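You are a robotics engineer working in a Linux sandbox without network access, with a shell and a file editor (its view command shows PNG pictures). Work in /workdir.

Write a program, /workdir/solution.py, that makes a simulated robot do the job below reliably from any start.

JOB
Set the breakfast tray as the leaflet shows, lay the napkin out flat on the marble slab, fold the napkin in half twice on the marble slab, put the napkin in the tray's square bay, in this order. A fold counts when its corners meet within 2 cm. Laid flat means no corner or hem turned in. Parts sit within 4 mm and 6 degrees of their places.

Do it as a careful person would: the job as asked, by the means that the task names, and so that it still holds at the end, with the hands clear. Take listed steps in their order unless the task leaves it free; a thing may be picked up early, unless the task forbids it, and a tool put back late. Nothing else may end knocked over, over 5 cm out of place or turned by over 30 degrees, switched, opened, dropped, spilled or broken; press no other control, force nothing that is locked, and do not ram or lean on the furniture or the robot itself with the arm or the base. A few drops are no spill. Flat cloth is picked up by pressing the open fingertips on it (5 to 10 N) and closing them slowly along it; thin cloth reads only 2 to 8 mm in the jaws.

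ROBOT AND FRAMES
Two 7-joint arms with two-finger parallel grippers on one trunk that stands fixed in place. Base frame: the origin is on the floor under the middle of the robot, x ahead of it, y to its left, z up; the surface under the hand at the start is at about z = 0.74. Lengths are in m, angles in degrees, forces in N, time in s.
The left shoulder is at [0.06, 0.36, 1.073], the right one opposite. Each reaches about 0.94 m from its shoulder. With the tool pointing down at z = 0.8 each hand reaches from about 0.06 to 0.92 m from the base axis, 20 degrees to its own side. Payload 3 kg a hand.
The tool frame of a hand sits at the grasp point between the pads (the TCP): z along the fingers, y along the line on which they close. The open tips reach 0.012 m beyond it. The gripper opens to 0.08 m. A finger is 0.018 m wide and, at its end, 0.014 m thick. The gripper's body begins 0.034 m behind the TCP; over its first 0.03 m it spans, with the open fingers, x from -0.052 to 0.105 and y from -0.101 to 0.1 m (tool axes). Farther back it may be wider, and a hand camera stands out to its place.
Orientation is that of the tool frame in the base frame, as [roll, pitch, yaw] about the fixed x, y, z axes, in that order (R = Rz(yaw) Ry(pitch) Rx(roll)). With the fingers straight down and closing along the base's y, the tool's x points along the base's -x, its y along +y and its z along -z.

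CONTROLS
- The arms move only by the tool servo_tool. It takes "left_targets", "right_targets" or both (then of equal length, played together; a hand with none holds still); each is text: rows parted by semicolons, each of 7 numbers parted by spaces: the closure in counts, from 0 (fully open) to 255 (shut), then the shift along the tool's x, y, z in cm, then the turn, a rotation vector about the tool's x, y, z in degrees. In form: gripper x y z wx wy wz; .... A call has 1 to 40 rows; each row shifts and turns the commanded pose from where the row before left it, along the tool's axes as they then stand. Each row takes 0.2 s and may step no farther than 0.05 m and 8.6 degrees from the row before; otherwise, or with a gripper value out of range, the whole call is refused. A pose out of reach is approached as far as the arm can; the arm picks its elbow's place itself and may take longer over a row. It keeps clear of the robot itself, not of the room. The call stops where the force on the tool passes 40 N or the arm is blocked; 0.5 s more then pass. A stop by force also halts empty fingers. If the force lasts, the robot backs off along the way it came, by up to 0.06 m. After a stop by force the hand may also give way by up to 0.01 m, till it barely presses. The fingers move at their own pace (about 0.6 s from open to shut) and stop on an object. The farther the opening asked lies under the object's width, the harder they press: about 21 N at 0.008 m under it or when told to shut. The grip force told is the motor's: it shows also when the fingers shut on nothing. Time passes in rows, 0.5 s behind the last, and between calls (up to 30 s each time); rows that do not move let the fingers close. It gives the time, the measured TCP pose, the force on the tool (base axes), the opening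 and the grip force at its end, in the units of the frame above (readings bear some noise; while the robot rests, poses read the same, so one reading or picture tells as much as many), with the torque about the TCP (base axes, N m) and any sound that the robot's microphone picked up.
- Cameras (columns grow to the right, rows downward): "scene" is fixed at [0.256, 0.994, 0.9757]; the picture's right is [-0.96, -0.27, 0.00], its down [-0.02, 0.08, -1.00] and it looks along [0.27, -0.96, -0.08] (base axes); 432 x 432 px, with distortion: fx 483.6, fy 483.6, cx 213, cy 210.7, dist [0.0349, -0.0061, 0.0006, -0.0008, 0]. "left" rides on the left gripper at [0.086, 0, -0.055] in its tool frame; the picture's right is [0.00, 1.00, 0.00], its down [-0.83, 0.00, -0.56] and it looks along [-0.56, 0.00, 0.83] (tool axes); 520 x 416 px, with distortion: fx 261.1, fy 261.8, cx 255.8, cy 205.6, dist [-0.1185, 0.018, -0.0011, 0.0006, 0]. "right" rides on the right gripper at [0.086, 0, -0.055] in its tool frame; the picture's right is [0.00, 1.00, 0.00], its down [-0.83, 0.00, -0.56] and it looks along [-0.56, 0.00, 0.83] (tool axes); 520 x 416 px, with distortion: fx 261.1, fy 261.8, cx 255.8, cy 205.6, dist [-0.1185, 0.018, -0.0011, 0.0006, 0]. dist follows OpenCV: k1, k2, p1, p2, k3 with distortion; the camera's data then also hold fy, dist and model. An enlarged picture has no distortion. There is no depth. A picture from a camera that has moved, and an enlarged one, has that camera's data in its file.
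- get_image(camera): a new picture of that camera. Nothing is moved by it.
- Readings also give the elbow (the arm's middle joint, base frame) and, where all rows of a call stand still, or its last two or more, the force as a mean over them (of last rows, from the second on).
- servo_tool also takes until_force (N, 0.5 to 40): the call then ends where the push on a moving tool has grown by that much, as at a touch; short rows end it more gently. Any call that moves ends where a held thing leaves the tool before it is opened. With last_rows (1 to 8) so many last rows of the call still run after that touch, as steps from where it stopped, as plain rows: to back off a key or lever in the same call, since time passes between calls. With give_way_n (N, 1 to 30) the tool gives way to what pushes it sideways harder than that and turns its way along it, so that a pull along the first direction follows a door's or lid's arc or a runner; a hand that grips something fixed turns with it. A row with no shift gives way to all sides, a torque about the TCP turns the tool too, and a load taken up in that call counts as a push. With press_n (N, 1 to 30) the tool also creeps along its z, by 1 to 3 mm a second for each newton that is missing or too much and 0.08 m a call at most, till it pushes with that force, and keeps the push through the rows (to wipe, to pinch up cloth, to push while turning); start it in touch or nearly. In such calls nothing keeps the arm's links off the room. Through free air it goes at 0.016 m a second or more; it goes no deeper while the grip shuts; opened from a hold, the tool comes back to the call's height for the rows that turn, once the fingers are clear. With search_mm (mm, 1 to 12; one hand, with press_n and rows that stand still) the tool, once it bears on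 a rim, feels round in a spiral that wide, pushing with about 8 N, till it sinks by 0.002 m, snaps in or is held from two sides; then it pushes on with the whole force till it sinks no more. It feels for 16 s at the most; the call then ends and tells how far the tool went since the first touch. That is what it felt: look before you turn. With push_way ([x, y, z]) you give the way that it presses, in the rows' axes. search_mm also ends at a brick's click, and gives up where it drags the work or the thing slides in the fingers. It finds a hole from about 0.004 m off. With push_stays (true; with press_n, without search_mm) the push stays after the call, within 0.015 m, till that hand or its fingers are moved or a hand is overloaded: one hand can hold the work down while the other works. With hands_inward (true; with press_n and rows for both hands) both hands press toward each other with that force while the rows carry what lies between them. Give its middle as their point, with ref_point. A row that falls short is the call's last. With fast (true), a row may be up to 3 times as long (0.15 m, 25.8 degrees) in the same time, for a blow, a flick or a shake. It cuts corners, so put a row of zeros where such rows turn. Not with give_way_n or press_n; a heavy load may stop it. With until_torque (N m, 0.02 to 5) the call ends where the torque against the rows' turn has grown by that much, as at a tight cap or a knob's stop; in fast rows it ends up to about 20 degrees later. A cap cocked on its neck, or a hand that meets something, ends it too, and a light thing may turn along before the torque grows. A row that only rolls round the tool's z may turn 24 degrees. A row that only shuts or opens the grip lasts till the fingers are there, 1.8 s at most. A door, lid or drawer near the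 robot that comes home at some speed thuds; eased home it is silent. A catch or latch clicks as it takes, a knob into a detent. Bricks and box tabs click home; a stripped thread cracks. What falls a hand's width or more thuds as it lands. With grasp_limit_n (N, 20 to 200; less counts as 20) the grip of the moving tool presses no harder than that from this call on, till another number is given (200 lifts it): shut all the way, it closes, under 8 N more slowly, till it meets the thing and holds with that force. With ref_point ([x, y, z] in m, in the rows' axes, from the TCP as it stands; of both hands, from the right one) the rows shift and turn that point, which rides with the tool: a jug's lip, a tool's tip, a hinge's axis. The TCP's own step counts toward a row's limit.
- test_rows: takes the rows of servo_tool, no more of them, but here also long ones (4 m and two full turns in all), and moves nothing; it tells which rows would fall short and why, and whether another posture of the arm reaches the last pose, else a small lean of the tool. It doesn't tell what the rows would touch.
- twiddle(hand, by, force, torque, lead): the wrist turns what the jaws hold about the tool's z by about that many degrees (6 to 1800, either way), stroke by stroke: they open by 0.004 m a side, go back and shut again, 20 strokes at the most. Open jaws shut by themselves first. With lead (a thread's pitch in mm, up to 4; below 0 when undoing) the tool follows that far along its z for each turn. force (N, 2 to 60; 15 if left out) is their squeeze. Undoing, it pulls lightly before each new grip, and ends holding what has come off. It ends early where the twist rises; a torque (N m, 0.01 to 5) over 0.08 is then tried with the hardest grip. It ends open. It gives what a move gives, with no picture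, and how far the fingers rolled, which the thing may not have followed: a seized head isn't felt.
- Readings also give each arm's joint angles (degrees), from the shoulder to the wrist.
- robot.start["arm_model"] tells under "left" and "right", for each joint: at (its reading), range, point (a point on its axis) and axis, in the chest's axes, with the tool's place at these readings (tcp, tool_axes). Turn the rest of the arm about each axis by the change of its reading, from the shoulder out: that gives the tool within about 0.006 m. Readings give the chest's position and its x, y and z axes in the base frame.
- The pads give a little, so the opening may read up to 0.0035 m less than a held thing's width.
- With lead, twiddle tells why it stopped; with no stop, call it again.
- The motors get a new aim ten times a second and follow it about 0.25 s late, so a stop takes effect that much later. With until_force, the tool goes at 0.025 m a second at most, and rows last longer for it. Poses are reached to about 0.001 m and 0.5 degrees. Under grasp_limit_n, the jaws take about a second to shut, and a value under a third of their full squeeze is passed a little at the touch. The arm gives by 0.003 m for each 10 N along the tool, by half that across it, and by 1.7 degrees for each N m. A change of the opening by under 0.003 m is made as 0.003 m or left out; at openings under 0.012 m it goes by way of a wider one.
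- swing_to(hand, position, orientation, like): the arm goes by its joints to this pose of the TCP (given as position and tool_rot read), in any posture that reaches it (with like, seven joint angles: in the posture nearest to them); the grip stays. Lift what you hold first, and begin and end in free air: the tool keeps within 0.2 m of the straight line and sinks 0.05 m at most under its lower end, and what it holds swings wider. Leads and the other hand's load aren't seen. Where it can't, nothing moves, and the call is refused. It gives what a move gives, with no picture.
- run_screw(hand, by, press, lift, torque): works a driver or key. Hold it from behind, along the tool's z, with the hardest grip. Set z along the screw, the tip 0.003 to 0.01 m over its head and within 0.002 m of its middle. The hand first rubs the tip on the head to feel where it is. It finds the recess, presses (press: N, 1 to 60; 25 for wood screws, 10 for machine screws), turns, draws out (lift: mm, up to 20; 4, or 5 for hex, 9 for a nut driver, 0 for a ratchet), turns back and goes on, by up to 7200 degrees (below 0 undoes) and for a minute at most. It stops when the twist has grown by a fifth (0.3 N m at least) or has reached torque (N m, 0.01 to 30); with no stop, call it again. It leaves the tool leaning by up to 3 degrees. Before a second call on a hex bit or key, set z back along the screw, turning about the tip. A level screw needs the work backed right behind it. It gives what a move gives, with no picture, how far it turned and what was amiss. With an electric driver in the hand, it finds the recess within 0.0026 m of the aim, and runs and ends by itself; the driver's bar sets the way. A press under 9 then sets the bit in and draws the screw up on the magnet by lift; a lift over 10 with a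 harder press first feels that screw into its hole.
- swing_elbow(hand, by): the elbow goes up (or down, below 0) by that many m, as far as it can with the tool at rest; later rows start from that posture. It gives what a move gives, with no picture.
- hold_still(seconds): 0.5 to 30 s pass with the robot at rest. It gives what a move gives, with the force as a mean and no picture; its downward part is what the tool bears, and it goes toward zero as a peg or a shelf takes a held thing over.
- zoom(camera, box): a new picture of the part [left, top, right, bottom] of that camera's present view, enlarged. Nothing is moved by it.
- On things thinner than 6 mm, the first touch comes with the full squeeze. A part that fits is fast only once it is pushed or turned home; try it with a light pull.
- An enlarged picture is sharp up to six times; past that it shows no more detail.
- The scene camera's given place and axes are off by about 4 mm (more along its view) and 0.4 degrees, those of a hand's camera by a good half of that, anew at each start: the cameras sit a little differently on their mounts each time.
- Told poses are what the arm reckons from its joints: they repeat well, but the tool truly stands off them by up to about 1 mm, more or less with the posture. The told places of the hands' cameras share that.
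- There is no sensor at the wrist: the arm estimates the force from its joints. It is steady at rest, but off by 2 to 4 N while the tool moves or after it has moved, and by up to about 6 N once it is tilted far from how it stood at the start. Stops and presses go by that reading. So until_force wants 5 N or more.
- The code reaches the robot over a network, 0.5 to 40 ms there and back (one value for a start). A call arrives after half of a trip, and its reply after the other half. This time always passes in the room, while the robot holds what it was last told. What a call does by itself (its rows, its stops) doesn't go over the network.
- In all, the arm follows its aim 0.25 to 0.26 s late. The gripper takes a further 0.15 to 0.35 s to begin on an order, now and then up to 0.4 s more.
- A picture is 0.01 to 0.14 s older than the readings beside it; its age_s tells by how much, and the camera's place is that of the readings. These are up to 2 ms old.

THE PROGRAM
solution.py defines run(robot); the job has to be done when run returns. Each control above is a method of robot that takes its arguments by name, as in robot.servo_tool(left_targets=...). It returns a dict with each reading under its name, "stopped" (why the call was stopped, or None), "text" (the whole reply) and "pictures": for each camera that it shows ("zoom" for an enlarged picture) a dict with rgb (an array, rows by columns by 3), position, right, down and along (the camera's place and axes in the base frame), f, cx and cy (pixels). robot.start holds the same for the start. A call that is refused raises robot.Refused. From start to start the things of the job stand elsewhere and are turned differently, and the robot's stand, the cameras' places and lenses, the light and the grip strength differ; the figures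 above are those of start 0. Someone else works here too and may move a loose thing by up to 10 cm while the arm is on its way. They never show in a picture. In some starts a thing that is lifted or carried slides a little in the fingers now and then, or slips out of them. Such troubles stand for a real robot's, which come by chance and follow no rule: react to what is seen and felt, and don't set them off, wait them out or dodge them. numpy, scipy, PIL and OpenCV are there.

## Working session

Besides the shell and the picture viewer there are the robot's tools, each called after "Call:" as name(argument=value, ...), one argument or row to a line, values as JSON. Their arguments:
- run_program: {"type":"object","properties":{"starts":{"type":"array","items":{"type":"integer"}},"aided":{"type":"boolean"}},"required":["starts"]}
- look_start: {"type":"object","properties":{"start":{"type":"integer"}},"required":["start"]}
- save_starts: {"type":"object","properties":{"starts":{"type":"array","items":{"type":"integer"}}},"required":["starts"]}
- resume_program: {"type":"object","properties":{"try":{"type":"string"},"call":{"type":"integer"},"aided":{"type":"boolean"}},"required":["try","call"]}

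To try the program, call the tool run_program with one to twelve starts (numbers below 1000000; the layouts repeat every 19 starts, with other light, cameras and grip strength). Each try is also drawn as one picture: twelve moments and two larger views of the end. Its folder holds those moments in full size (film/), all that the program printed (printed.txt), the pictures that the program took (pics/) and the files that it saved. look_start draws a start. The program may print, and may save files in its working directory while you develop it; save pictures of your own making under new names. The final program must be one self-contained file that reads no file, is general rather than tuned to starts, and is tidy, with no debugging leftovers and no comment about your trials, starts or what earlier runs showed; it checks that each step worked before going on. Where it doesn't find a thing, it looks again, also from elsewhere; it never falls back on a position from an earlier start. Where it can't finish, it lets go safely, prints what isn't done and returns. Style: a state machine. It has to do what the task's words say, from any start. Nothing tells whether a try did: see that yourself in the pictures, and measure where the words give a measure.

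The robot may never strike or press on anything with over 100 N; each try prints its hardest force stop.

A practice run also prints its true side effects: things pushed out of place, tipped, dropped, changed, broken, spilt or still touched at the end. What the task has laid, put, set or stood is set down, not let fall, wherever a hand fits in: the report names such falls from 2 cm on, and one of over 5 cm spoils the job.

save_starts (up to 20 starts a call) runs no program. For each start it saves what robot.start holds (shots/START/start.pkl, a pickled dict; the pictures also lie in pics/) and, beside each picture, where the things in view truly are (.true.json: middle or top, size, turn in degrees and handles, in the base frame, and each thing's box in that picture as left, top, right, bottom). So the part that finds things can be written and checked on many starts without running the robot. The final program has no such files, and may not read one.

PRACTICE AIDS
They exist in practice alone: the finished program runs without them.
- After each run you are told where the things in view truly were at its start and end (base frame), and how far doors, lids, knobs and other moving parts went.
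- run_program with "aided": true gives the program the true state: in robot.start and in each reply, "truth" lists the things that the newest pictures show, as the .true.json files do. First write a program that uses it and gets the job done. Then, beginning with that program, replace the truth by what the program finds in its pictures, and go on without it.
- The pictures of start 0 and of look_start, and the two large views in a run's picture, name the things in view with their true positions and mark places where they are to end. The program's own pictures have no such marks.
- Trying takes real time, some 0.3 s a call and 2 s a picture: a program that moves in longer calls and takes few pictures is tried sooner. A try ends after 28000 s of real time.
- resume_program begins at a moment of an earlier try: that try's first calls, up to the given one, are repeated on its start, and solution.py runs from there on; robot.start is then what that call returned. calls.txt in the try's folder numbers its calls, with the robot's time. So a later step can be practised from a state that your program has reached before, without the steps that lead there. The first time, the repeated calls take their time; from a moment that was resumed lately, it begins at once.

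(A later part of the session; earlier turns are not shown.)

```bash
cd /workdir && cat src/90_job.py && cat src/60_cloth.py
```

```text
# ---------------------------------------------------------------- the job

class State(enum.Enum):
    LOOK_ROUND = "finding the slab, the tray and the leaflet"
    CALIBRATE = "calibrating the hand cameras"
    FIND_PARTS = "finding the parts"
    SET_PART = "seating a part"
    FREE_PART = "putting a held part aside"
    CHECK_TRAY = "checking the tray"
    READ_NAPKIN = "looking at the napkin"
    SPREAD = "laying the napkin flat"
    SMOOTH = "smoothing the napkin's corners"
    OFFER = "sliding the napkin to the table's edge"
    FOLD = "folding the napkin"
    STOW = "putting the napkin in the bay"
    CENTRE = "centring the napkin in the bay"
    FREE_NAPKIN = "letting go of the napkin"
    LAST_CHECK = "checking the finished tray"
    DONE = "done"


class Job:
    """The state machine. The step of each state gives the next state, or raises Trouble."""

    OUTLOOKS = ((0.56, -0.1), (0.5, -0.22), (0.62, 0.0))
    CALIBRATION_VIEWS = (((-0.05, 0.4, 20, 8), (-0.05, 0.3, 100, 25), (-0.08, 0.36, 170, 10), (-0.02, 0.27, 60, 15)),
                         ((0.04, 0.3, 0, 15), (-0.12, 0.28, 140, 15), (0.0, 0.34, -30, 20)))

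    def __init__(self, robot):
        self.cell = Cell(robot)
        self.arms, self.room = self.cell.arms, self.cell.room
        self.setter, self.napkin = TraySetter(self.cell), NapkinHandler(self.cell)
        self.visits, self.tries = collections.Counter(), collections.Counter()
        self.outlook, self.smoothed, self.stowed = [], False, False
        # For each state: its step, the state that follows a trouble, and how often it may be entered.
        self.states = {
            State.LOOK_ROUND: (self.look_round, State.LOOK_ROUND, len(self.OUTLOOKS)),
            State.CALIBRATE: (self.calibrate_cameras, State.CALIBRATE, 2),
            State.FIND_PARTS: (self.find_parts, State.FIND_PARTS, 16),
            State.SET_PART: (self.set_part, State.FREE_PART, 30),
            State.FREE_PART: (self.free_part, State.FREE_PART, 14),
            State.CHECK_TRAY: (self.check_tray, State.CHECK_TRAY, 18),
            State.READ_NAPKIN: (self.read_napkin, State.FREE_NAPKIN, 70),
            State.SPREAD: (self.spread, State.FREE_NAPKIN, 12),
            State.SMOOTH: (self.smooth, State.FREE_NAPKIN, 20),
            State.OFFER: (self.offer, State.FREE_NAPKIN, 30),
            State.FOLD: (self.fold, State.FREE_NAPKIN, 12),
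            State.STOW: (self.stow, State.FREE_NAPKIN, 6),
            State.CENTRE: (self.centre, State.FREE_NAPKIN, 5),
            State.FREE_NAPKIN: (self.free_napkin, State.FREE_NAPKIN, 16),
            State.LAST_CHECK: (self.last_check, State.LAST_CHECK, 3),
        }

    def run(self):
        state = State.LOOK_ROUND
        while state is not State.DONE:
            step, after_trouble, most = self.states[state]
            self.visits[state] += 1
            if NO_TRAY and self.arms.reading["clock"] > 720: return print("Gave up: time")  #dev
            if self.visits[state] > most:
                return self.give_up(state)
            print("==", state.name, self.arms.reading["clock"])  #dev
            try:
                before = state  #dev
                state = step()
                watch(self, before)  #dev
            except (Trouble, self.arms.robot.Refused) as trouble:
                print(f"Trouble while {state.value}: {trouble}.")
                state = after_trouble
        print("The tray is set, and the napkin lies folded in its bay.")

    def give_up(self, state):
        """Sets down what is held, takes the hands clear and says what is not done."""
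        for free in (self.setter.free_hands, self.napkin.free_hands, self.clear_hands) if self.room.relief else ():
            with contextlib.suppress(Trouble, self.arms.robot.Refused):
                free()
        undone = [f"seat the {name}" for name in ORDER if name not in self.setter.seated]
        if not self.stowed:
            undone += ["lay the napkin flat and fold it once", "fold it a second time", "put it in the bay"][self.napkin.folds or 0:]
        print(f"Gave up {state.value}. Not done: {', '.join(undone) or 'the last check'}.")

    def clear_hands(self):
        for hand in HANDS:
            self.cell.park(hand)

    # the room

    def look_round(self):
        arms, room = self.arms, self.room
        arms.move_both({hand: [at_height(arms.aim[hand], 1.08), Cell.parking(hand)] for hand in HANDS})
        arms.move("right", viewpoint(self.OUTLOOKS[self.visits[State.LOOK_ROUND] - 1], 0.5, 0, 16), settle=2)
        views = self.outlook
        views.append(arms.look("right"))
        room.slab, slab_score = fit_outline(views, slab_edges(), np.array([0.57, 0.0, 0.0]), 0.2, 6)
        room.tray, tray_score = fit_outline(views, tray_edges(0.015), np.append(room.on_slab(0, -0.35), 0), 0.12, 30)
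        arms.move("right", viewpoint(room.on_slab(0.02, 0), 0.45, 10, 30), settle=2)
        views.append(arms.look("right"))
        room.leaflet, leaflet_score = fit_outline(views, leaflet_edges(), np.append(room.on_slab(0.16, 0), 0), 0.14, 15)
        print("slab", room.slab, slab_score, room.tray, tray_score, room.leaflet, leaflet_score)  #dev
        _SC["S"] = room.slab  #dev
        if slab_score < 0.15 or min(tray_score, leaflet_score) < 0.28:
            raise Trouble("they do not all show")
        room.chart()
        return State.CALIBRATE

    def calibrate_camera(self, hand):
        """Finds how that camera sits on its mount, and its colour cast. Gives the views that were taken for it."""
        grid, views = to_world(self.room.slab * [1, 1, 0], make_grid((-0.2, -0.22), (0.12, 0.22), 0.001)), []
        for spots in self.CALIBRATION_VIEWS:
            views += self.cell.views(hand, *[(x, 0, far, -SIDE[hand] * yaw, slant) for x, far, yaw, slant in spots])
            correction = calibrate(views, grid) if views else None
            if correction is not None:
                self.arms.correction[hand], self.arms.white[hand] = correction, marble_tint(views, grid[::4, ::4])
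                print("calib", hand, len(views), correction, self.arms.white[hand])  #dev
                return views
        raise Trouble(f"the {hand} camera's views of the slab do not agree")

    def calibrate_cameras(self):
        room, views = self.room, self.outlook
        above = self.calibrate_camera("right")[0]
        for view in views:
            view.correct(self.arms.correction["right"])
        room.slab = fit_outline(views, slab_edges(), room.slab, 0.012, 1)[0]
        room.tray = fit_outline(views, tray_edges(0.008), room.tray, 0.012, 2)[0]
        room.leaflet = fit_outline(views, leaflet_edges(), room.leaflet, 0.012, 2)[0]
        sheet = find_sheet(above, self.napkin.ground(), 0)
        if sheet:
            room.napkin = sheet.points
        room.chart()
        self.calibrate_camera("left")
        return State.FIND_PARTS

    # the tray

    def find_parts(self):
        self.setter.survey()
        if NO_TRAY: self.setter.check_tray = lambda: 0; return self.turn_to_napkin()  #dev
        return State.SET_PART

    def set_part(self):
        name = next((name for name in ORDER if name not in self.setter.seated), None)
        if name is None:
            return State.CHECK_TRAY
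        self.tries[name] += 1
        print(name)  #dev
        if self.tries[name] > 2 and not self.stowed: self.setter.check_tray = lambda: 0; print("SKIP", name); return self.turn_to_napkin()  #dev
        self.setter.set_part(name)
        return State.SET_PART

    def free_part(self):
        self.setter.free_hands()
        return State.CHECK_TRAY

    def check_tray(self):
        self.setter.check_tray()
        return self.turn_to_napkin() if len(self.setter.seated) == len(ORDER) else State.FIND_PARTS

    # the napkin

    def turn_to_napkin(self):
        self.room.napkin = np.zeros((0, 2))
        self.room.chart()
        return State.READ_NAPKIN

    def read_napkin(self):
        """Sees how the napkin lies, which tells whether the last step worked and what comes next."""
        napkin = self.napkin
        napkin.survey()
        if napkin.folds is None or not napkin.has_size(napkin.folds):
            napkin.folds = None
            if not self.smoothed and napkin.has_size(0):
                return State.SMOOTH
            if not napkin.lies_flat():
                return State.SPREAD
            napkin.folds = 0
        if napkin.folds == 2 and norm(napkin.off_bay()) < 0.05:
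            return State.LAST_CHECK if napkin.in_bay() else State.CENTRE
        if not napkin.overhangs():
            return State.OFFER
        return State.FOLD if napkin.folds < 2 else State.STOW

    def spread(self):
        self.smoothed = False
        self.napkin.spread(one_handed=self.visits[State.SPREAD] % 4 == 0)
        return State.READ_NAPKIN

    def smooth(self):
        self.smoothed = True
        self.napkin.smooth_spread()
        return State.READ_NAPKIN

    def offer(self):
        self.napkin.offer()
        return State.READ_NAPKIN

    def fold(self):
        self.napkin.fold()
        return State.READ_NAPKIN

    def stow(self):
        self.setter.find_tray()
        self.room.chart()
        self.napkin.stow()
        return State.READ_NAPKIN

    def centre(self):
        self.napkin.centre_in_bay()
        return State.READ_NAPKIN

    def free_napkin(self):
        self.napkin.free_hands()
        return State.READ_NAPKIN

    def last_check(self):
        self.stowed = True
        self.setter.check_tray()
        if len(self.setter.seated) < len(ORDER):
            return State.DONE  #dev
            return State.FIND_PARTS
        self.clear_hands()
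        return State.DONE


def run(robot):
    Job(robot).run()
# ---------------------------------------------------------------- finding the napkin

NAPKIN = 0.32
CHECK, BAND, FIRST_BAND = 0.0333, 0.0148, 0.002
CLOTH = TABLE + 0.002
KINDS = ((0, 0), (1, 0), (1, 1), (0, 1))

Corner = collections.namedtuple("Corner", "frame kind score")
Sheet = collections.namedtuple("Sheet", "frame size fill points rim", defaults=(1, None, None))


def gingham(points, kind, blur=0.003):
    """How deeply the napkin is dyed at points given from one of its corners; the kind tells which corner it is."""
    along = np.where(kind, NAPKIN - points, points)
    band = np.clip((BAND / 2 - np.abs(wrap(along - FIRST_BAND, CHECK))) / blur + 0.5, 0, 1)
    inside = np.clip((NAPKIN / 2 - np.abs(along - NAPKIN / 2)) / blur + 0.5, 0, 1)
    return np.float32(band.mean(-1) * inside.prod(-1))


def dye_at(view, points, z=CLOTH):
    """What a view shows at these points: 0 for cream or no cloth, 0.5 for pink, 1 for red; and which are in sight."""
    tones, seen = view.tones_at(lift(points, z))
    return np.float32(np.interp(redness(tones), (0.05, 0.13, 0.35, 0.65), (0, 0.5, 0.5, 1))), seen


def corner_weight(points):
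    """How much each point about a corner counts: the cloth by its tip, and more so the bare ground beside it."""
    beyond, within = norm(np.minimum(points, 0)), norm(np.maximum(points, 0))
    ground = (beyond > 0.003) & (beyond < 0.019) & (within < 0.05)
    return np.float32(np.where(ground, 4.0, (beyond <= 0.003) & (within < 0.062)))


def fit_patch(view, points, dyes, weights, frame, shift, turn, z=CLOTH):
    """The frame near the given one at which the view shows these dyes best, and how well, up to 1."""
    step = min(0.003, shift / 2)
    frames = frames_around(frame, (shift, shift, turn), (step, step, 1200 * step))
    while True:
        ahead, left = (unit(frames[:, None, 2] + angle) for angle in (0, 90))
        shown, seen = dye_at(view, frames[:, None, :2] + points[:, :1] * ahead + points[:, 1:] * left, z)
        misfit = np.where(seen, (np.minimum(shown, dyes.max()) - dyes) ** 2, 0.04)
        scores = 1 - misfit @ weights / weights.sum() / 0.07
        frame = frames[scores.argmax()]
        if step < 0.0006:
            return frame, scores.max()
        step /= 2.5
        steps = np.array([step, step, 1200 * step])
        frames = frames_around(frame, 2 * steps, steps)


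def fit_corner(view, corner, shift=0.004, turn=8):
    """The corner where the view shows it. One of no kind is just a square end of cloth, of any number of layers."""
    points = make_grid((-0.018, -0.018), (0.068, 0.068), 0.003).reshape(-1, 2)
    points = points[corner_weight(points) > 0]
    weights = corner_weight(points)
    if corner.kind:
        dyes = gingham(points, corner.kind)
    else:
        dyes = np.float32(0.5 * np.clip(points / 0.003 + 0.5, 0, 1).prod(-1))
        weights = np.where(weights > 1, weights, 0.5)
    frame, score = fit_patch(view, points, dyes, weights, corner.frame, shift, turn)
    return Corner(frame, corner.kind, score)


def sheet_corner(sheet, far, hand):
    """The corner of a sheet's rectangle at its far or near end, on that hand's side."""
    signs = np.array([1 if far else -1, SIDE[hand]])
    return Corner(np.append(to_world(sheet.frame, signs * sheet.size / 2), sheet.frame[2] + bearing(-signs) - 45), None, 0)


def find_sheet(view, grid, heading, z=CLOTH):
    """The ground that the napkin covers, with the rectangle round it, turned nearest to that heading; or None."""
    step = norm(grid[1, 0] - grid[0, 0])
    shown, seen = dye_at(view, grid, z)
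    dyed = cv2.morphologyEx(np.uint8((shown > 0.25) & seen), cv2.MORPH_OPEN, np.ones((3, 3)))
    reach = round(0.02 / step)
    disc = cv2.getStructuringElement(cv2.MORPH_ELLIPSE, (2 * reach + 1,) * 2)
    labels, count = ndimage.label(cv2.morphologyEx(np.pad(dyed, reach + 1), cv2.MORPH_CLOSE, disc))
    if not count:
        return None
    covered = ndimage.binary_fill_holes(labels == 1 + np.bincount(labels.ravel())[1:].argmax())
    covered = covered[reach + 1:-reach - 1, reach + 1:-reach - 1]
    points = grid[covered]
    if len(points) * step ** 2 < 0.004:
        return None
    rim = max(cv2.findContours(np.uint8(covered), cv2.RETR_EXTERNAL, cv2.CHAIN_APPROX_NONE)[0], key=len)[::6, 0]
    middle, _, angle = cv2.minAreaRect(np.float32(points))
    frame = np.array([*middle, heading + wrap(angle - heading, 90)])
    size = np.ptp(to_frame(frame, points), axis=0)
    return Sheet(frame, size, len(points) * step ** 2 / np.prod(size + step / 2), points, grid[rim[:, 1], rim[:, 0]])


def checks_corner(view, corner, z=CLOTH):
    """The tip of the top layer that lies nearest to this corner, told by the run of the checks farther in."""
    points = make_grid((0.024, 0.024), (0.09, 0.09), 0.003).reshape(-1, 2)
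    weights = np.ones(len(points))
    fits = [Corner(frame, kind, score) for kind in KINDS
            for frame, score in [fit_patch(view, points, gingham(points, kind), weights, corner.frame, 0.009, 4, z)]]
    best = max(fit.score for fit in fits)
    return min((fit for fit in fits if fit.score > best - 0.05), key=lambda fit: norm((fit.frame - corner.frame)[:2]))


def find_corners(view, low, high):
    """The corners of the napkin that lie open on bare ground within these bounds, the plainest first."""
    grid, around = make_grid(low - 0.072, high + 0.072, 0.002), make_grid((-0.072, -0.072), (0.072, 0.072), 0.002)
    shown, seen = dye_at(view, grid)
    plan = np.float32(np.where(seen, shown, 0.2))
    choices = [(heading, kind) for heading in np.arange(0, 360, 7.5) for kind in KINDS]
    misfits = []
    for heading, kind in choices:
        points = to_frame(np.array([0, 0, heading]), around)
        weights = corner_weight(points)
        misfits.append(cv2.matchTemplate(plan, gingham(points, kind, 0.005), cv2.TM_SQDIFF,
                                         mask=np.sqrt(weights / weights.sum())))
    least, choice = np.min(misfits, 0), np.argmin(misfits, 0)
    corners = []
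    for i, j in np.argwhere((least == ndimage.minimum_filter(least, 21)) & (least < 0.04)):
        heading, kind = choices[choice[i, j]]
        corners.append(fit_corner(view, Corner(np.append(grid[i + 36, j + 36], heading), kind, 0)))
    return sorted(corners, key=lambda corner: -corner.score)


def find_grips(view, sheet):
    """The places to take the napkin by: its open corners, and places on its rim, scored by how like a corner they are."""
    corners = find_corners(view, sheet.points.min(0) - 0.02, sheet.points.max(0) + 0.02)
    grips = [corner for corner in corners if corner.score > 0.9]
    around = [sheet.points[norm(sheet.points - place) < 0.045] for place in sheet.rim]
    usual = np.percentile([len(points) for points in around], 70)
    for place, points in zip(sheet.rim, around):
        likeness = max([0.5] + [c.score - norm(c.frame[:2] - place) for c in corners if norm(c.frame[:2] - place) < 0.03])
        if all(norm(grip.frame[:2] - place) > 0.04 for grip in grips if grip.kind):
            inward = bearing(points.mean(0) - place)
            grips.append(Corner(np.append(place - 0.005 * unit(inward), inward - 45), None,
                                likeness - 0.75 * max(len(points) / usual - 0.6, 0)))
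    return sorted(grips, key=lambda grip: -grip.score)
```

```bash
cd /workdir && cat src/40_room.py && cat dev/devlog.py dev/h.py dev/x_job.py dev/x_post.py dev/build.py dev/sm.py dev/vec.py
```

```text
# ---------------------------------------------------------------- the room and the way through it

def box_skin(x, y, z, gap=0.011):
    ticks = [np.linspace(*side, int(abs(side[1] - side[0]) / gap) + 2) for side in (x, y, z)]
    points = np.stack(np.meshgrid(*ticks, indexing="ij"), -1)
    inner = np.zeros(points.shape[:3], bool)
    inner[1:-1, 1:-1, 1:-1] = True
    return points[~inner]


PALM = np.concatenate([box_skin((-0.027, 0.027), (-0.102, 0.102), (-0.065, -0.034), 0.008),
                       box_skin((-0.033, 0.033), (-0.102, 0.102), (-0.11, -0.065)),
                       box_skin((-0.053, -0.027), (-0.018, 0.018), (-0.085, -0.046), 0.008),
                       box_skin((0.075, 0.112), (-0.015, 0.015), (-0.09, -0.05), 0.008),
                       box_skin((0.03, 0.075), (-0.006, 0.006), (-0.1, -0.068)),
                       box_skin((-0.055, 0.055), (-0.095, 0.095), (-0.16, -0.11), 0.02),
                       box_skin((-0.06, 0.06), (-0.06, 0.06), (-0.28, -0.16), 0.02)])


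def hand_points(opening):
    """The skin of a hand in its tool frame."""
    finger = np.concatenate([box_skin((-0.009, 0.009), (0, 0.015), (-0.01, TIP), 0.008),
                             box_skin((-0.011, 0.011), (0, 0.022), (-0.023, -0.01), 0.008),
                             box_skin((-0.012, 0.012), (0, 0.028), (-0.034, -0.023), 0.008)]) + [0, opening / 2, 0]
    return np.concatenate([PALM, finger, finger * [1, -1, 1]])


def arm_strain(hand, p):
    """Zero where the arm is at ease in this pose; it grows as the arm is stretched or folded, to 1 at its limit."""
    stretch = norm(p[:3] - 0.21 * axes(p)[:, 2] - lift(SHOULDER[hand], 1.073))
    folded = norm(p[:2] - 0.3 * axes(p)[:2, 2] - SHOULDER[hand])
    return max((stretch - 0.72) / 0.08, (0.38 - folded) / 0.13, 0.0)


class Room:
    """Where the things stand, and the heights that a hand has to stay above."""

    CELL = 0.0025
    LOW, HIGH = np.array([0.1, -0.9]), np.array([1.15, 0.9])
    MARGINS = (0.003, 0.006, 0.01, 0.015, 0.022)
    WALL = 0.393

    def __init__(self):
        self.slab = self.tray = self.leaflet = None
        self.parts = {}
        self.napkin, self.napkin_height = np.zeros((0, 2)), 0.055
        self.busy_hand = np.zeros((0, 3))
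        self.grid = make_grid(self.LOW, self.HIGH, self.CELL)
        self.relief = {}

    def on_slab(self, x=0.0, y=0.0):
        return to_world(self.slab, [x, y])

    def cells(self, points):
        index = np.round((points[..., :2] - self.LOW) / self.CELL).astype(int)
        return tuple(np.clip(index[..., i], 0, self.grid.shape[i] - 1) for i in (0, 1))

    def under_leaflet(self, points, margin=0.0):
        x, y = np.moveaxis(to_frame(self.leaflet, points[..., :2]), -1, 0)
        return (x > -margin) & (x < LEAFLET_DEPTH + margin) & (np.abs(y) < LEAFLET_WIDTH / 2 + margin)

    def chart(self, without=()):
        """Draws the heights anew, leaving out the named things."""
        top = np.full(self.grid.shape[:2], TABLE, np.float32)

        def raise_to(where, z):
            np.maximum(top, np.where(where, z, 0), out=top)

        x, y = np.moveaxis(to_frame(self.slab, self.grid), -1, 0)
        beside = (y > 0.475) | (y < -0.49)
        raise_to(beside & (x > -0.2), TABLE + 0.075)
        raise_to(beside & (x > 0.1), np.minimum(TABLE + (x - 0.1) * 1.88, 1.01))
        x, y = np.moveaxis(to_frame(self.leaflet, self.grid), -1, 0)
        raise_to(self.under_leaflet(self.grid), TABLE + np.minimum(x / LEAFLET_RISE[0], LEAFLET_FACE) * LEAFLET_RISE[2])
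        x, y = np.abs(np.moveaxis(to_frame(self.tray, self.grid), -1, 0))
        on_tray = (x < TRAY[0] / 2) & (y < TRAY[1] / 2)
        in_bay = np.abs(to_frame(self.tray, self.grid) - BAY).max(-1) < BAY_SIDE / 2
        raise_to(on_tray, np.where(in_bay, TRAY_FLOOR, DECK))
        raise_to(on_tray & (x > TRAY[0] / 2 - 0.01) & (y < 0.042), 0.773)
        if "napkin" not in without:
            cloth = np.zeros(top.shape, np.uint8)
            cloth[self.cells(self.napkin)] = 1
            raise_to(cv2.dilate(cloth, np.ones((3, 3))) > 0, TABLE + self.napkin_height)
        hand = np.zeros_like(top)
        np.maximum.at(hand, self.cells(self.busy_hand), self.busy_hand[:, 2])
        raise_to(True, cv2.morphologyEx(hand, cv2.MORPH_CLOSE, np.ones((9, 9))))
        for name, (foot, axis) in self.parts.items():
            if name not in without:
                shape = SHAPES[name]
                along = np.linspace(0, shape.height, 12)
                for h, r in zip(along, shape.radius_at(along)):
                    centre = foot + axis * h
                    patch = tuple(slice(max(i - 13, 0), i + 14) for i in self.cells(centre))
                    disc = norm(self.grid[patch] - centre[:2]) < r + 0.001
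                    top[patch] = np.maximum(top[patch], disc * (centre[2] + r * norm(axis[:2])))
        for margin in self.MARGINS:
            size = 2 * round(margin / self.CELL) + 1
            self.relief[margin] = cv2.dilate(top, cv2.getStructuringElement(cv2.MORPH_ELLIPSE, (size, size)))

    def headroom(self, p, skin, margin):
        """How far a hand's skin at this pose is above whatever lies within that margin of it."""
        points = p[:3] + skin @ axes(p).T
        return np.min(points[:, 2] - self.relief[margin][self.cells(points)])

    def off_wall(self, p, skin):
        return self.slab[0] + self.WALL - p[0] - np.max(skin @ axes(p)[0])

    def clearance(self, p, skin):
        """The widest of the margins that the hand keeps at this pose."""
        return next((m for m in self.MARGINS[::-1]
                     if self.off_wall(p, skin) > m and self.headroom(p, skin, m) > min(m, 0.004)), 0.0)

    def routes(self, start, goal, skin, floor):
        """Ways from one pose to another that skim over everything, the lowest and shortest first."""
        middle = (start + goal) / 2
        vias = [[]] + [[np.append(self.on_slab(x, y), middle[2:])] for x in (-0.17, -0.08, 0.0, 0.08)
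                       for y in to_frame(self.slab, middle[:2])[1] + np.array([-0.1, 0.0, 0.1])]
        vias += [[np.append(middle[:2], start[2:])], [np.append(middle[:2], goal[2:])]]
        found = []
        for via in vias:
            track = [start]
            for a, b in zip([start, *via], [*via, goal]):
                n = int(max(norm((b - a)[:2]) / 0.023, norm((b - a)[3:]) / 7)) + 1
                track += list(np.linspace(a, b, n + 1)[1:])
            track = np.array(track)
            gaps = [self.off_wall(p, skin) for p in track]
            if min(gaps) < min(0.015, gaps[0], gaps[-1]) - 0.001:
                continue
            need = np.array([p[2] - self.headroom(p, skin, 0.022) + 0.011 for p in track])
            need = ndimage.maximum_filter1d(np.maximum(need, floor), 3)
            run = np.append(0, np.cumsum(norm(np.diff(track[:, :2], axis=0)) + 1e-4))
            need[[0, -1]] = np.maximum(need[[0, -1]], [start[2], goal[2]])
            track[:, 2] = np.max(need - 0.8 * np.abs(run - run[:, None]), 1)
            if floor > TABLE + 0.11:
                track[:, 2] = np.maximum(track[:, 2], np.linspace(start[2], goal[2], len(track)))
            cost = np.sum(track[:, 2] - floor + 0.012)
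            found.append((cost, [track[0], *track, track[-1], goal] if track[0, 2] > start[2] + 0.004 else [*track[1:], goal]))
        return [path for _, path in sorted(found, key=lambda item: item[0])]


class Cell:
    """The arms in the room: moves that keep clear of things, and looks at them."""

    CRUISE = TABLE + 0.13

    def __init__(self, robot):
        self.arms, self.room = Arms(robot), Room()

    @staticmethod
    def parking(hand):
        return pose((0.42, 0.56 * SIDE[hand]), 1.07, 0)

    def travel(self, hand, goal, skin=None, floor=CRUISE):
        """Takes a hand to the goal over everything charted. False where the arm has no way there."""
        arms = self.arms
        if not wrist_allows(hand, goal):
            return False
        if skin is None:
            skin = hand_points(max(arms.opening(hand), OPEN * (1 - arms.closure[hand] / 255)))
        for path in self.room.routes(arms.aim[hand], goal, skin, floor)[:4]:
            stride, highest = max(3, len(path) // 10), np.argmax([p[2] for p in path])
            if arms.reaches({hand: path[highest % stride:-1:stride] + [goal]}):
                stopped = arms.move(hand, *path, step=0.03, settle=2)
                if stopped:
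                    raise Trouble(f"the {hand} hand was stopped on its way ({stopped})")
                arms.raise_elbow(hand)
                return True
        return False

    def park(self, hand):
        """Takes the hand out of the way and the arm to its usual posture."""
        arms, goal = self.arms, self.parking(hand)
        if norm((arms.aim[hand] - goal)[:3]) > 0.02:
            self.room.chart()
            if not self.travel(hand, goal):
                arms.move(hand, at_height(arms.aim[hand], 1.05))
                arms.swing(hand, goal)
            elif arms.twist(hand) > 30:
                arms.swing(hand, goal)

    @contextlib.contextmanager
    def keeping_off(self, hand):
        """Charts that hand for as long as the other one works beside it."""
        p = self.arms.aim[hand]
        self.room.busy_hand = p[:3] + hand_points(0) @ axes(p).T
        self.room.chart()
        try:
            yield
        finally:
            self.room.busy_hand = np.zeros((0, 3))
            self.room.chart()

    def view(self, hand, target, distance, yaw, slant):
        """A picture of the target from about that direction, or None where the arm cannot get there."""
        self.park(OTHER[hand])
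        self.arms.set_opening(hand, OPEN)
        for nearer, flatter, turn in ((1, 0, 0), (1, 12, 0), (0.85, 20, 0), (0.85, 12, 25), (0.85, 12, -25)):
            p = viewpoint(target, distance * nearer, yaw + turn, slant + flatter)
            if self.room.clearance(p, hand_points(OPEN)) > 0.02 and self.travel(hand, p):
                return self.arms.look(hand)
        return None

    def views(self, hand, *spots):
        """Pictures of slab places, each given as x, y, distance, yaw and slant."""
        views = [self.view(hand, self.room.on_slab(x, y), *way) for x, y, *way in spots]
        return [view for view in views if view]

# ---- dev only
import pickle as _pk, time as _time
_logf = open('log.txt', 'a')
np.set_printoptions(precision=4, suppress=True, linewidth=200)
NO_TRAY = globals().get('NO_TRAY', False)
def print(*a, end='\n'):
    _logf.write(' '.join(map(str, a)) + end); _logf.flush()
_N = [0]
def keep(name, view):
    _pk.dump(dict(pic=dict(rgb=view.rgb, f=view.focal[0], fy=view.focal[1], cx=view.middle[0], cy=view.middle[1], dist=view.dist, position=view.told_position,
        right=view.told_axes[:, 0], down=view.told_axes[:, 1], along=view.told_axes[:, 2]), tool=view.tool, opening=view.opening, cw=(view.correction, view.white)), open(name + '.pkl', 'wb'))
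    return view
import itertools as _it
COUNT = _it.count(100)
_run = run
def run(robot):
    import traceback
    global VARIANT
    VARIANT = VARIANTS(robot) if 'VARIANTS' in globals() else int(abs(robot.start['pictures']['scene']['position'][0]) * 1e4) if 'scene' in robot.start.get('pictures', {}) else 0
    try:
        _run(robot)
    except Exception:
        print('CRASH', traceback.format_exc())
_SEQ = _it.count(0)
_SC = {}
def snap(robot, tag, picture=True):
    if 'p' not in _SC: _SC['p'] = robot.get_image(camera='scene')['pictures']['scene']
    p = _SC['p']; c = _SC.get('S', np.array([.57, 0])); d = np.array([c[0] - .05, c[1] - .04, .8]) - p['position']
    w = d @ p['along']; x = p['cx'] + p['f'] * (d @ p['right']) / w; y = p['cy'] + p['f'] * (d @ p['down']) / w; r = p['f'] * .27 / w
    H, W = p['rgb'].shape[:2]
    r = robot.zoom(camera='scene', box=[int(max(x - r, 0)), int(max(y - .8 * r, 0)), int(min(x + r, W)), int(min(y + .8 * r, H))])
    cv2.imwrite(f's{next(_SEQ):02d}_{tag.split()[0]}.png', r['pictures']['zoom']['rgb'][..., ::-1])
    for t in r.get('truth', []):
        if 'tray' in t['name'] and 'centre' in t:
            if norm(np.subtract(_SC.setdefault('tray', t['centre']), t['centre'])) > .0015: print('TRAYMOVED', tag, _SC['tray'], t['centre']); _SC['tray'] = t['centre']
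    for t in r.get('truth', []):
        if t['name'] == 'napkin':
            print('NAP', tag, t['own_corners'], t['lies_open'], t['top_z']); return np.array(t['own_corners'])
    print('NAP', tag)
def note(view, corners=(), tag='c'):
    n = next(_SEQ); keep(f'v{n:02d}_{tag}', view); _pk.dump([tuple(c) for c in corners], open(f'c{n:02d}.pkl', 'wb'))
    print(f'  v{n:02d}', *['%d%d %.2f (%.3f %.3f %.0f)' % (*(c.kind or (9, 9)), c.score, *c.frame) for c in corners])
def fingers(n, hand, tag):
    a = n.arms; t = a.measured(hand)
    note(a.zoom(hand, t[:3] + box_points((-.01, .01), (-.03, .03), (-.01, .03)) @ axes(t).T), (), tag)
def report(robot, tag):
    T = snap(robot, tag)
    if T is not None:
        pairs = sorted((norm(T[i] - T[j]) * 1000, norm((T[i] - T[j])[:2]) * 1000) for i in range(4) for j in range(i))
        print('PAIRS', tag, ' '.join('%.0f/%.0f' % p for p in pairs), 'z', np.round((T[:, 2] - TABLE) * 1000))
def watch(job, state):
    if state.name in 'SPREAD SMOOTH OFFER FOLD STOW CENTRE FREE_NAPKIN'.split():
        report(job.arms.robot, state.name + str(job.napkin.folds or 0))
def intool(n, tag):
    a = n.arms; T = snap(a.robot, tag)
    for h in HANDS if T is not None else ():
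        m = a.measured(h); r = (T - m[:3]) @ axes(m) * 1000
        print('  intool', h, a.opening(h), *[np.round(x, 1) for x in r if norm(x) < 45])
BASES = [{'name': '015_start5', 'slab': [0.6447, -0.062, 0.0], 'tray': [0.6367, -0.4055, 0.0], 'leaflet': [0.8147, -0.0407, -0.0096], 'left': [[0.0004, 0.0001, -0.0032, 0.002, 0.0022, 0.0043, -0.0004, -0.0004, 0.0], [0.1075, 0.095]], 'right': [[0.001, 0.0009, -0.0024, 0.0001, 0.0019, -0.0075, -0.0011, -0.0008, -0.0003], [0.0904, 0.1111]], 'cam': [-1.0323, -2.5075, 2.0927]}, {'name': '015_start6', 'slab': [0.6393, -0.0107, 0.3005], 'tray': [0.634, -0.3578, 0.6011], 'leaflet': [0.8322, 0.049, -0.0697], 'left': [[0.0002, -0.0018, -0.0056, -0.0007, -0.001, 0.003, -0.0002, 0.0006, 0.0002], [0.0896, 0.1131]], 'right': [[-0.002, 0.0021, 0.0028, -0.0064, 0.0036, 0.0028, -0.0002, 0.0012, -0.0002], [0.1704, 0.1563]], 'cam': [0.1967, 0.7942, 2.0574]}, {'name': '016_start14', 'slab': [0.5451, -0.0648, 0.0], 'tray': [0.5363, -0.408, 0.0], 'leaflet': [0.7175, 0.0196, 5.0152], 'left': [[0.0004, -0.0003, -0.0035, 0.0012, 0.0034, 0.0122, 0.0, 0.0007, 0.0002], [0.1252, 0.1542]], 'right': [[0.0015, 0.0002, -0.0014, 0.0001, 0.0036, -0.0068, 0.0, 0.0013, -0.0003], [0.1298, 0.1588]], 'cam': [0.1689, 0.9631, 1.2353]}, {'name': '015_start4', 'slab': [0.5468, 0.0888, 0.3005], 'tray': [0.5413, -0.2584, 0.3005], 'leaflet': [0.6927, 0.0952, -1.4449], 'left': [[0.001, 0.0003, -0.002, 0.0023, 0.0022, -0.0084, -0.0003, -0.0004, -0.0001], [0.1063, 0.1405]], 'right': [[0.0004, -0.0018, 0.0012, 0.0001, -0.0019, -0.001, -0.0007, -0.0004, -0.0003], [0.1014, 0.1329]], 'cam': [-0.0067, 1.087, 1.5154]}, {'name': '015_start12', 'slab': [0.6412, -0.0604, 0.3005], 'tray': [0.6334, -0.4024, 0.0], 'leaflet': [0.8163, -0.0551, -4.5944], 'left': [[0.0021, 0.0007, -0.0009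, 0.0023, 0.0018, 0.0025, 0.0004, -0.0005, 0.0001], [0.1192, 0.1276]], 'right': [[0.001, 0.0017, -0.0029, -0.0043, 0.0027, -0.0033, 0.0006, -0.0012, -0.0001], [0.1388, 0.1407]], 'cam': [0.0118, 0.71, 2.2512]}, {'name': '015_start13', 'slab': [0.5451, -0.0577, 0.0], 'tray': [0.538, -0.404, 0.3005], 'leaflet': [0.7167, -0.0489, 0.0], 'left': [[0.0008, -0.0016, 0.0031, -0.0012, -0.0003, -0.0011, -0.0003, -0.0003, -0.0], [0.1196, 0.1339]], 'right': [[-0.001, -0.0002, 0.0023, 0.002, -0.001, -0.005, -0.0011, -0.0004, -0.0002], [0.1362, 0.119]], 'cam': [-1.0906, -2.4385, 2.2146]}]
def harness(robot):
    if 'left_position' not in robot.start or 'left_joint angles' not in robot.start:
        robot.start = robot.hold_still(seconds=0.5)
    cell = Cell(robot); a, r = cell.arms, cell.room
    for h in HANDS:
        if a.reading[h + '_gripper_force'] > 5: a.closure[h] = 255
    _SC['p'] = p = robot.get_image(camera='scene')['pictures']['scene']
    e = min(BASES, key=lambda e: norm(np.subtract(e['cam'], p['position'])))
    r.slab, r.tray, r.leaflet = (np.array(e[k]) for k in ('slab', 'tray', 'leaflet')); _SC['S'] = r.slab
    for h in HANDS: a.correction[h], a.white[h] = map(np.array, e[h])
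    for n, (x, y, _) in WELLS.items(): r.parts[n] = (lift(to_world(r.tray, [x, y]), TRAY_FLOOR), UP)
    r.chart(); print('BASE', e['name'], r.slab, r.leaflet)
    return cell, NapkinHandler(cell)
def run(robot):
    cell, n = harness(robot); job = Job(robot); job.cell, job.arms, job.room, job.napkin = cell, cell.arms, cell.room, n
    job.setter = TraySetter(cell); job.setter.find_tray = lambda: 0
    job.smoothed = True; n.folds = globals().get('FOLDS'); n.heading = globals().get('HEADING', 0.0)
    state, k = State.READ_NAPKIN, 0
    while state not in (State.LAST_CHECK, State.FREE_NAPKIN) and k < globals().get('STEPS', 22):
        k += 1; step, after, _ = job.states[state]; job.visits[state] += 1
        print('==', state.name, job.arms.reading['clock']); before = state
        try:
            state = step(); watch(job, before)
        except Trouble as t:
            print('Trouble', t); state = after
        if state is State.SPREAD and not globals().get('MAY_SPREAD'): break
    print('END', state)
import re
def run(robot):
    cell = Cell(robot); a = cell.arms
    S = np.array([.495, -.06]) if robot.start['pictures']['scene']['position'][0] < .3 and 1 else np.array([.495, -.06])
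    a.move_both({hand: [at_height(a.aim[hand], 1.08), Cell.parking(hand)] for hand in HANDS})
    def tip(h, x, y, z, g, th, sp, yaw):
        p = pose((0, 0), 0, yaw - 90 * SIDE[h], 0, th * unit(yaw) + sp * unit(yaw + 90 * SIDE[h])); _, across, along = axes(p).T
        p[:3] = np.array([S[0] + x, y, TABLE + z]) + SIDE[h] * g / 2 * across - TIP * along; return p
    def test(h, way):
        tr = a._track({h: way}, .035, 8.4)
        t = robot.test_rows(**{h + '_targets': ';'.join(a._rows(h, tr[h])[:40])})['text']
        return 'ok' if 'fall short' not in t else t
    h = 'right'; a.set_opening(h, .07); seen = set()
    for y in (-.03, -.07, -.11, -.15, -.19):
        a.swing(h, pose((S[0] - .17, y), TABLE + .14, 90, 0, (-30, 0)), -120)
        for th in (-30, -25, -20, -15):
            out = []
            for sp, yaw in ((0, 0), (-12, 0), (12, 0), (0, 25), (0, -25)):
                t = test(h, [tip(h, -.262, y, .03, .07, th, sp, yaw), tip(h, -.238, y, -.02, .07, th, sp, yaw), tip(h, -.2285, y, .007, 0, th, sp, yaw)])
                why = re.findall(r'row \d+: ([^;]*); short by ([\d.]+)', t)
                if t != 'ok' and not seen: print(t); seen.add(1)
                out.append('ok' if t == 'ok' else '%s/%s' % (why[0][0][-16:], max(w[1] for w in why)) if why else t[-80:])
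            print('RES', y, th, ' | '.join(out))
import glob,sys,re
parts=[open(f).read().rstrip()+'\n' for f in sorted(glob.glob('/workdir/src/*.py'))]
src='\n\n'.join(parts)
if 'final' in sys.argv:
    src=''.join(l for l in src.splitlines(True) if not l.rstrip().endswith('#dev'))
else:
    for extra in sys.argv[1:]: src+='\n\n'+open(extra).read()
    src+='\n\n'+open('/workdir/dev/devlog.py').read()
compile(src,'solution.py','exec')
open('/workdir/solution.py','w').write(src)
print(len(src.splitlines()),'lines')
import sys,glob,re,itertools
for d in sorted(glob.glob('/workdir/runs/%s*'%sys.argv[1])):
    try: L=open(d+'/log.txt').read().split('\n')
    except OSError: print(d.split('/')[-1],'no log'); continue
    out=[]
    for l in L:
        if l.startswith('PAIRS'):
            w=l.split(); t=w[1]
            if t.startswith('FREE'): continue
            if t[-1] in '0': out.append(t[:-1])
            else: out.append('%s[%s]'%(t,' '.join(w[2:4]) if t[-1]=='1' else w[7]))
        elif re.match('Trouble|CRASH|SKIP|TRAYMOVED|HARD|SHORT|Gave|The tray',l): out.append('<'+re.sub('Trouble while [^:]*: ','',l)[:11 if l.startswith('SHORT') else 48]+'>')
        elif l.startswith('  inset') or l.startswith('VAR'): out.append(l.strip())
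    res=[]; i=0
    while i<len(out):
        for k in (1,2,3):
            n=1
            while out[i+n*k:i+(n+1)*k]==out[i:i+k]: n+=1
            if n>1: res.append('(%s)x%d'%(' '.join(out[i:i+k]),n)); i+=n*k; break
        else: res.append(out[i]); i+=1
    t=[l for l in L if l.startswith('==')]
    print(d.split('/')[-1],' '.join(res).replace('FOLD_','').replace('_STRIP','').replace('SMOOTH','SM'), t[-1].split()[-1] if t else '')
import sys,glob,re,numpy as np
np.set_printoptions(precision=0,suppress=True,linewidth=200)
# corner offsets (mm) in the base frame: fold 1: top minus bottom for left and right; fold 2: each corner minus the lowest
for pat in sys.argv[1:]:
  for d in sorted(glob.glob('/workdir/runs/%s*'%pat)):
    try: L=open(d+'/log.txt').read().split('\n')
    except OSError: continue
    near=None
    for l in L:
        m=re.match(r'NAP (\S+) (\[\[.*\]\])',l)
        if not m: continue
        t=m[1]; T=np.array(eval(m[2]))*1000; T[:,2]-=740
        f=lambda v:'(%3.0f %3.0f %3.0f)'%tuple(v)
        if t in('SMOOTH0','SPREAD0'):
            o=np.argsort(T[:,0]); nl,nr=sorted(o[:2],key=lambda i:-T[i,1]); fl,fr=sorted(o[2:],key=lambda i:-T[i,1]); z0=T[[nl,nr,fl,fr],2]
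        if t in('FOLD_ONCE1','SMOOTH1'):
            print(d[-8:].replace('start',''),t[:6],'L',f(T[nl]-T[fl]),'R',f(T[nr]-T[fr]),'z',T[[nl,nr,fl,fr],2],'flat z',z0 if t[0]=='F' else '')
        if t in('FOLD_TWICE2','SMOOTH2','STOW2'):
            print(d[-8:].replace('start',''),t[:6],'   nr',f(T[nr]-T[fr]),'nl',f(T[nl]-T[fr]),'fl',f(T[fl]-T[fr]))
```

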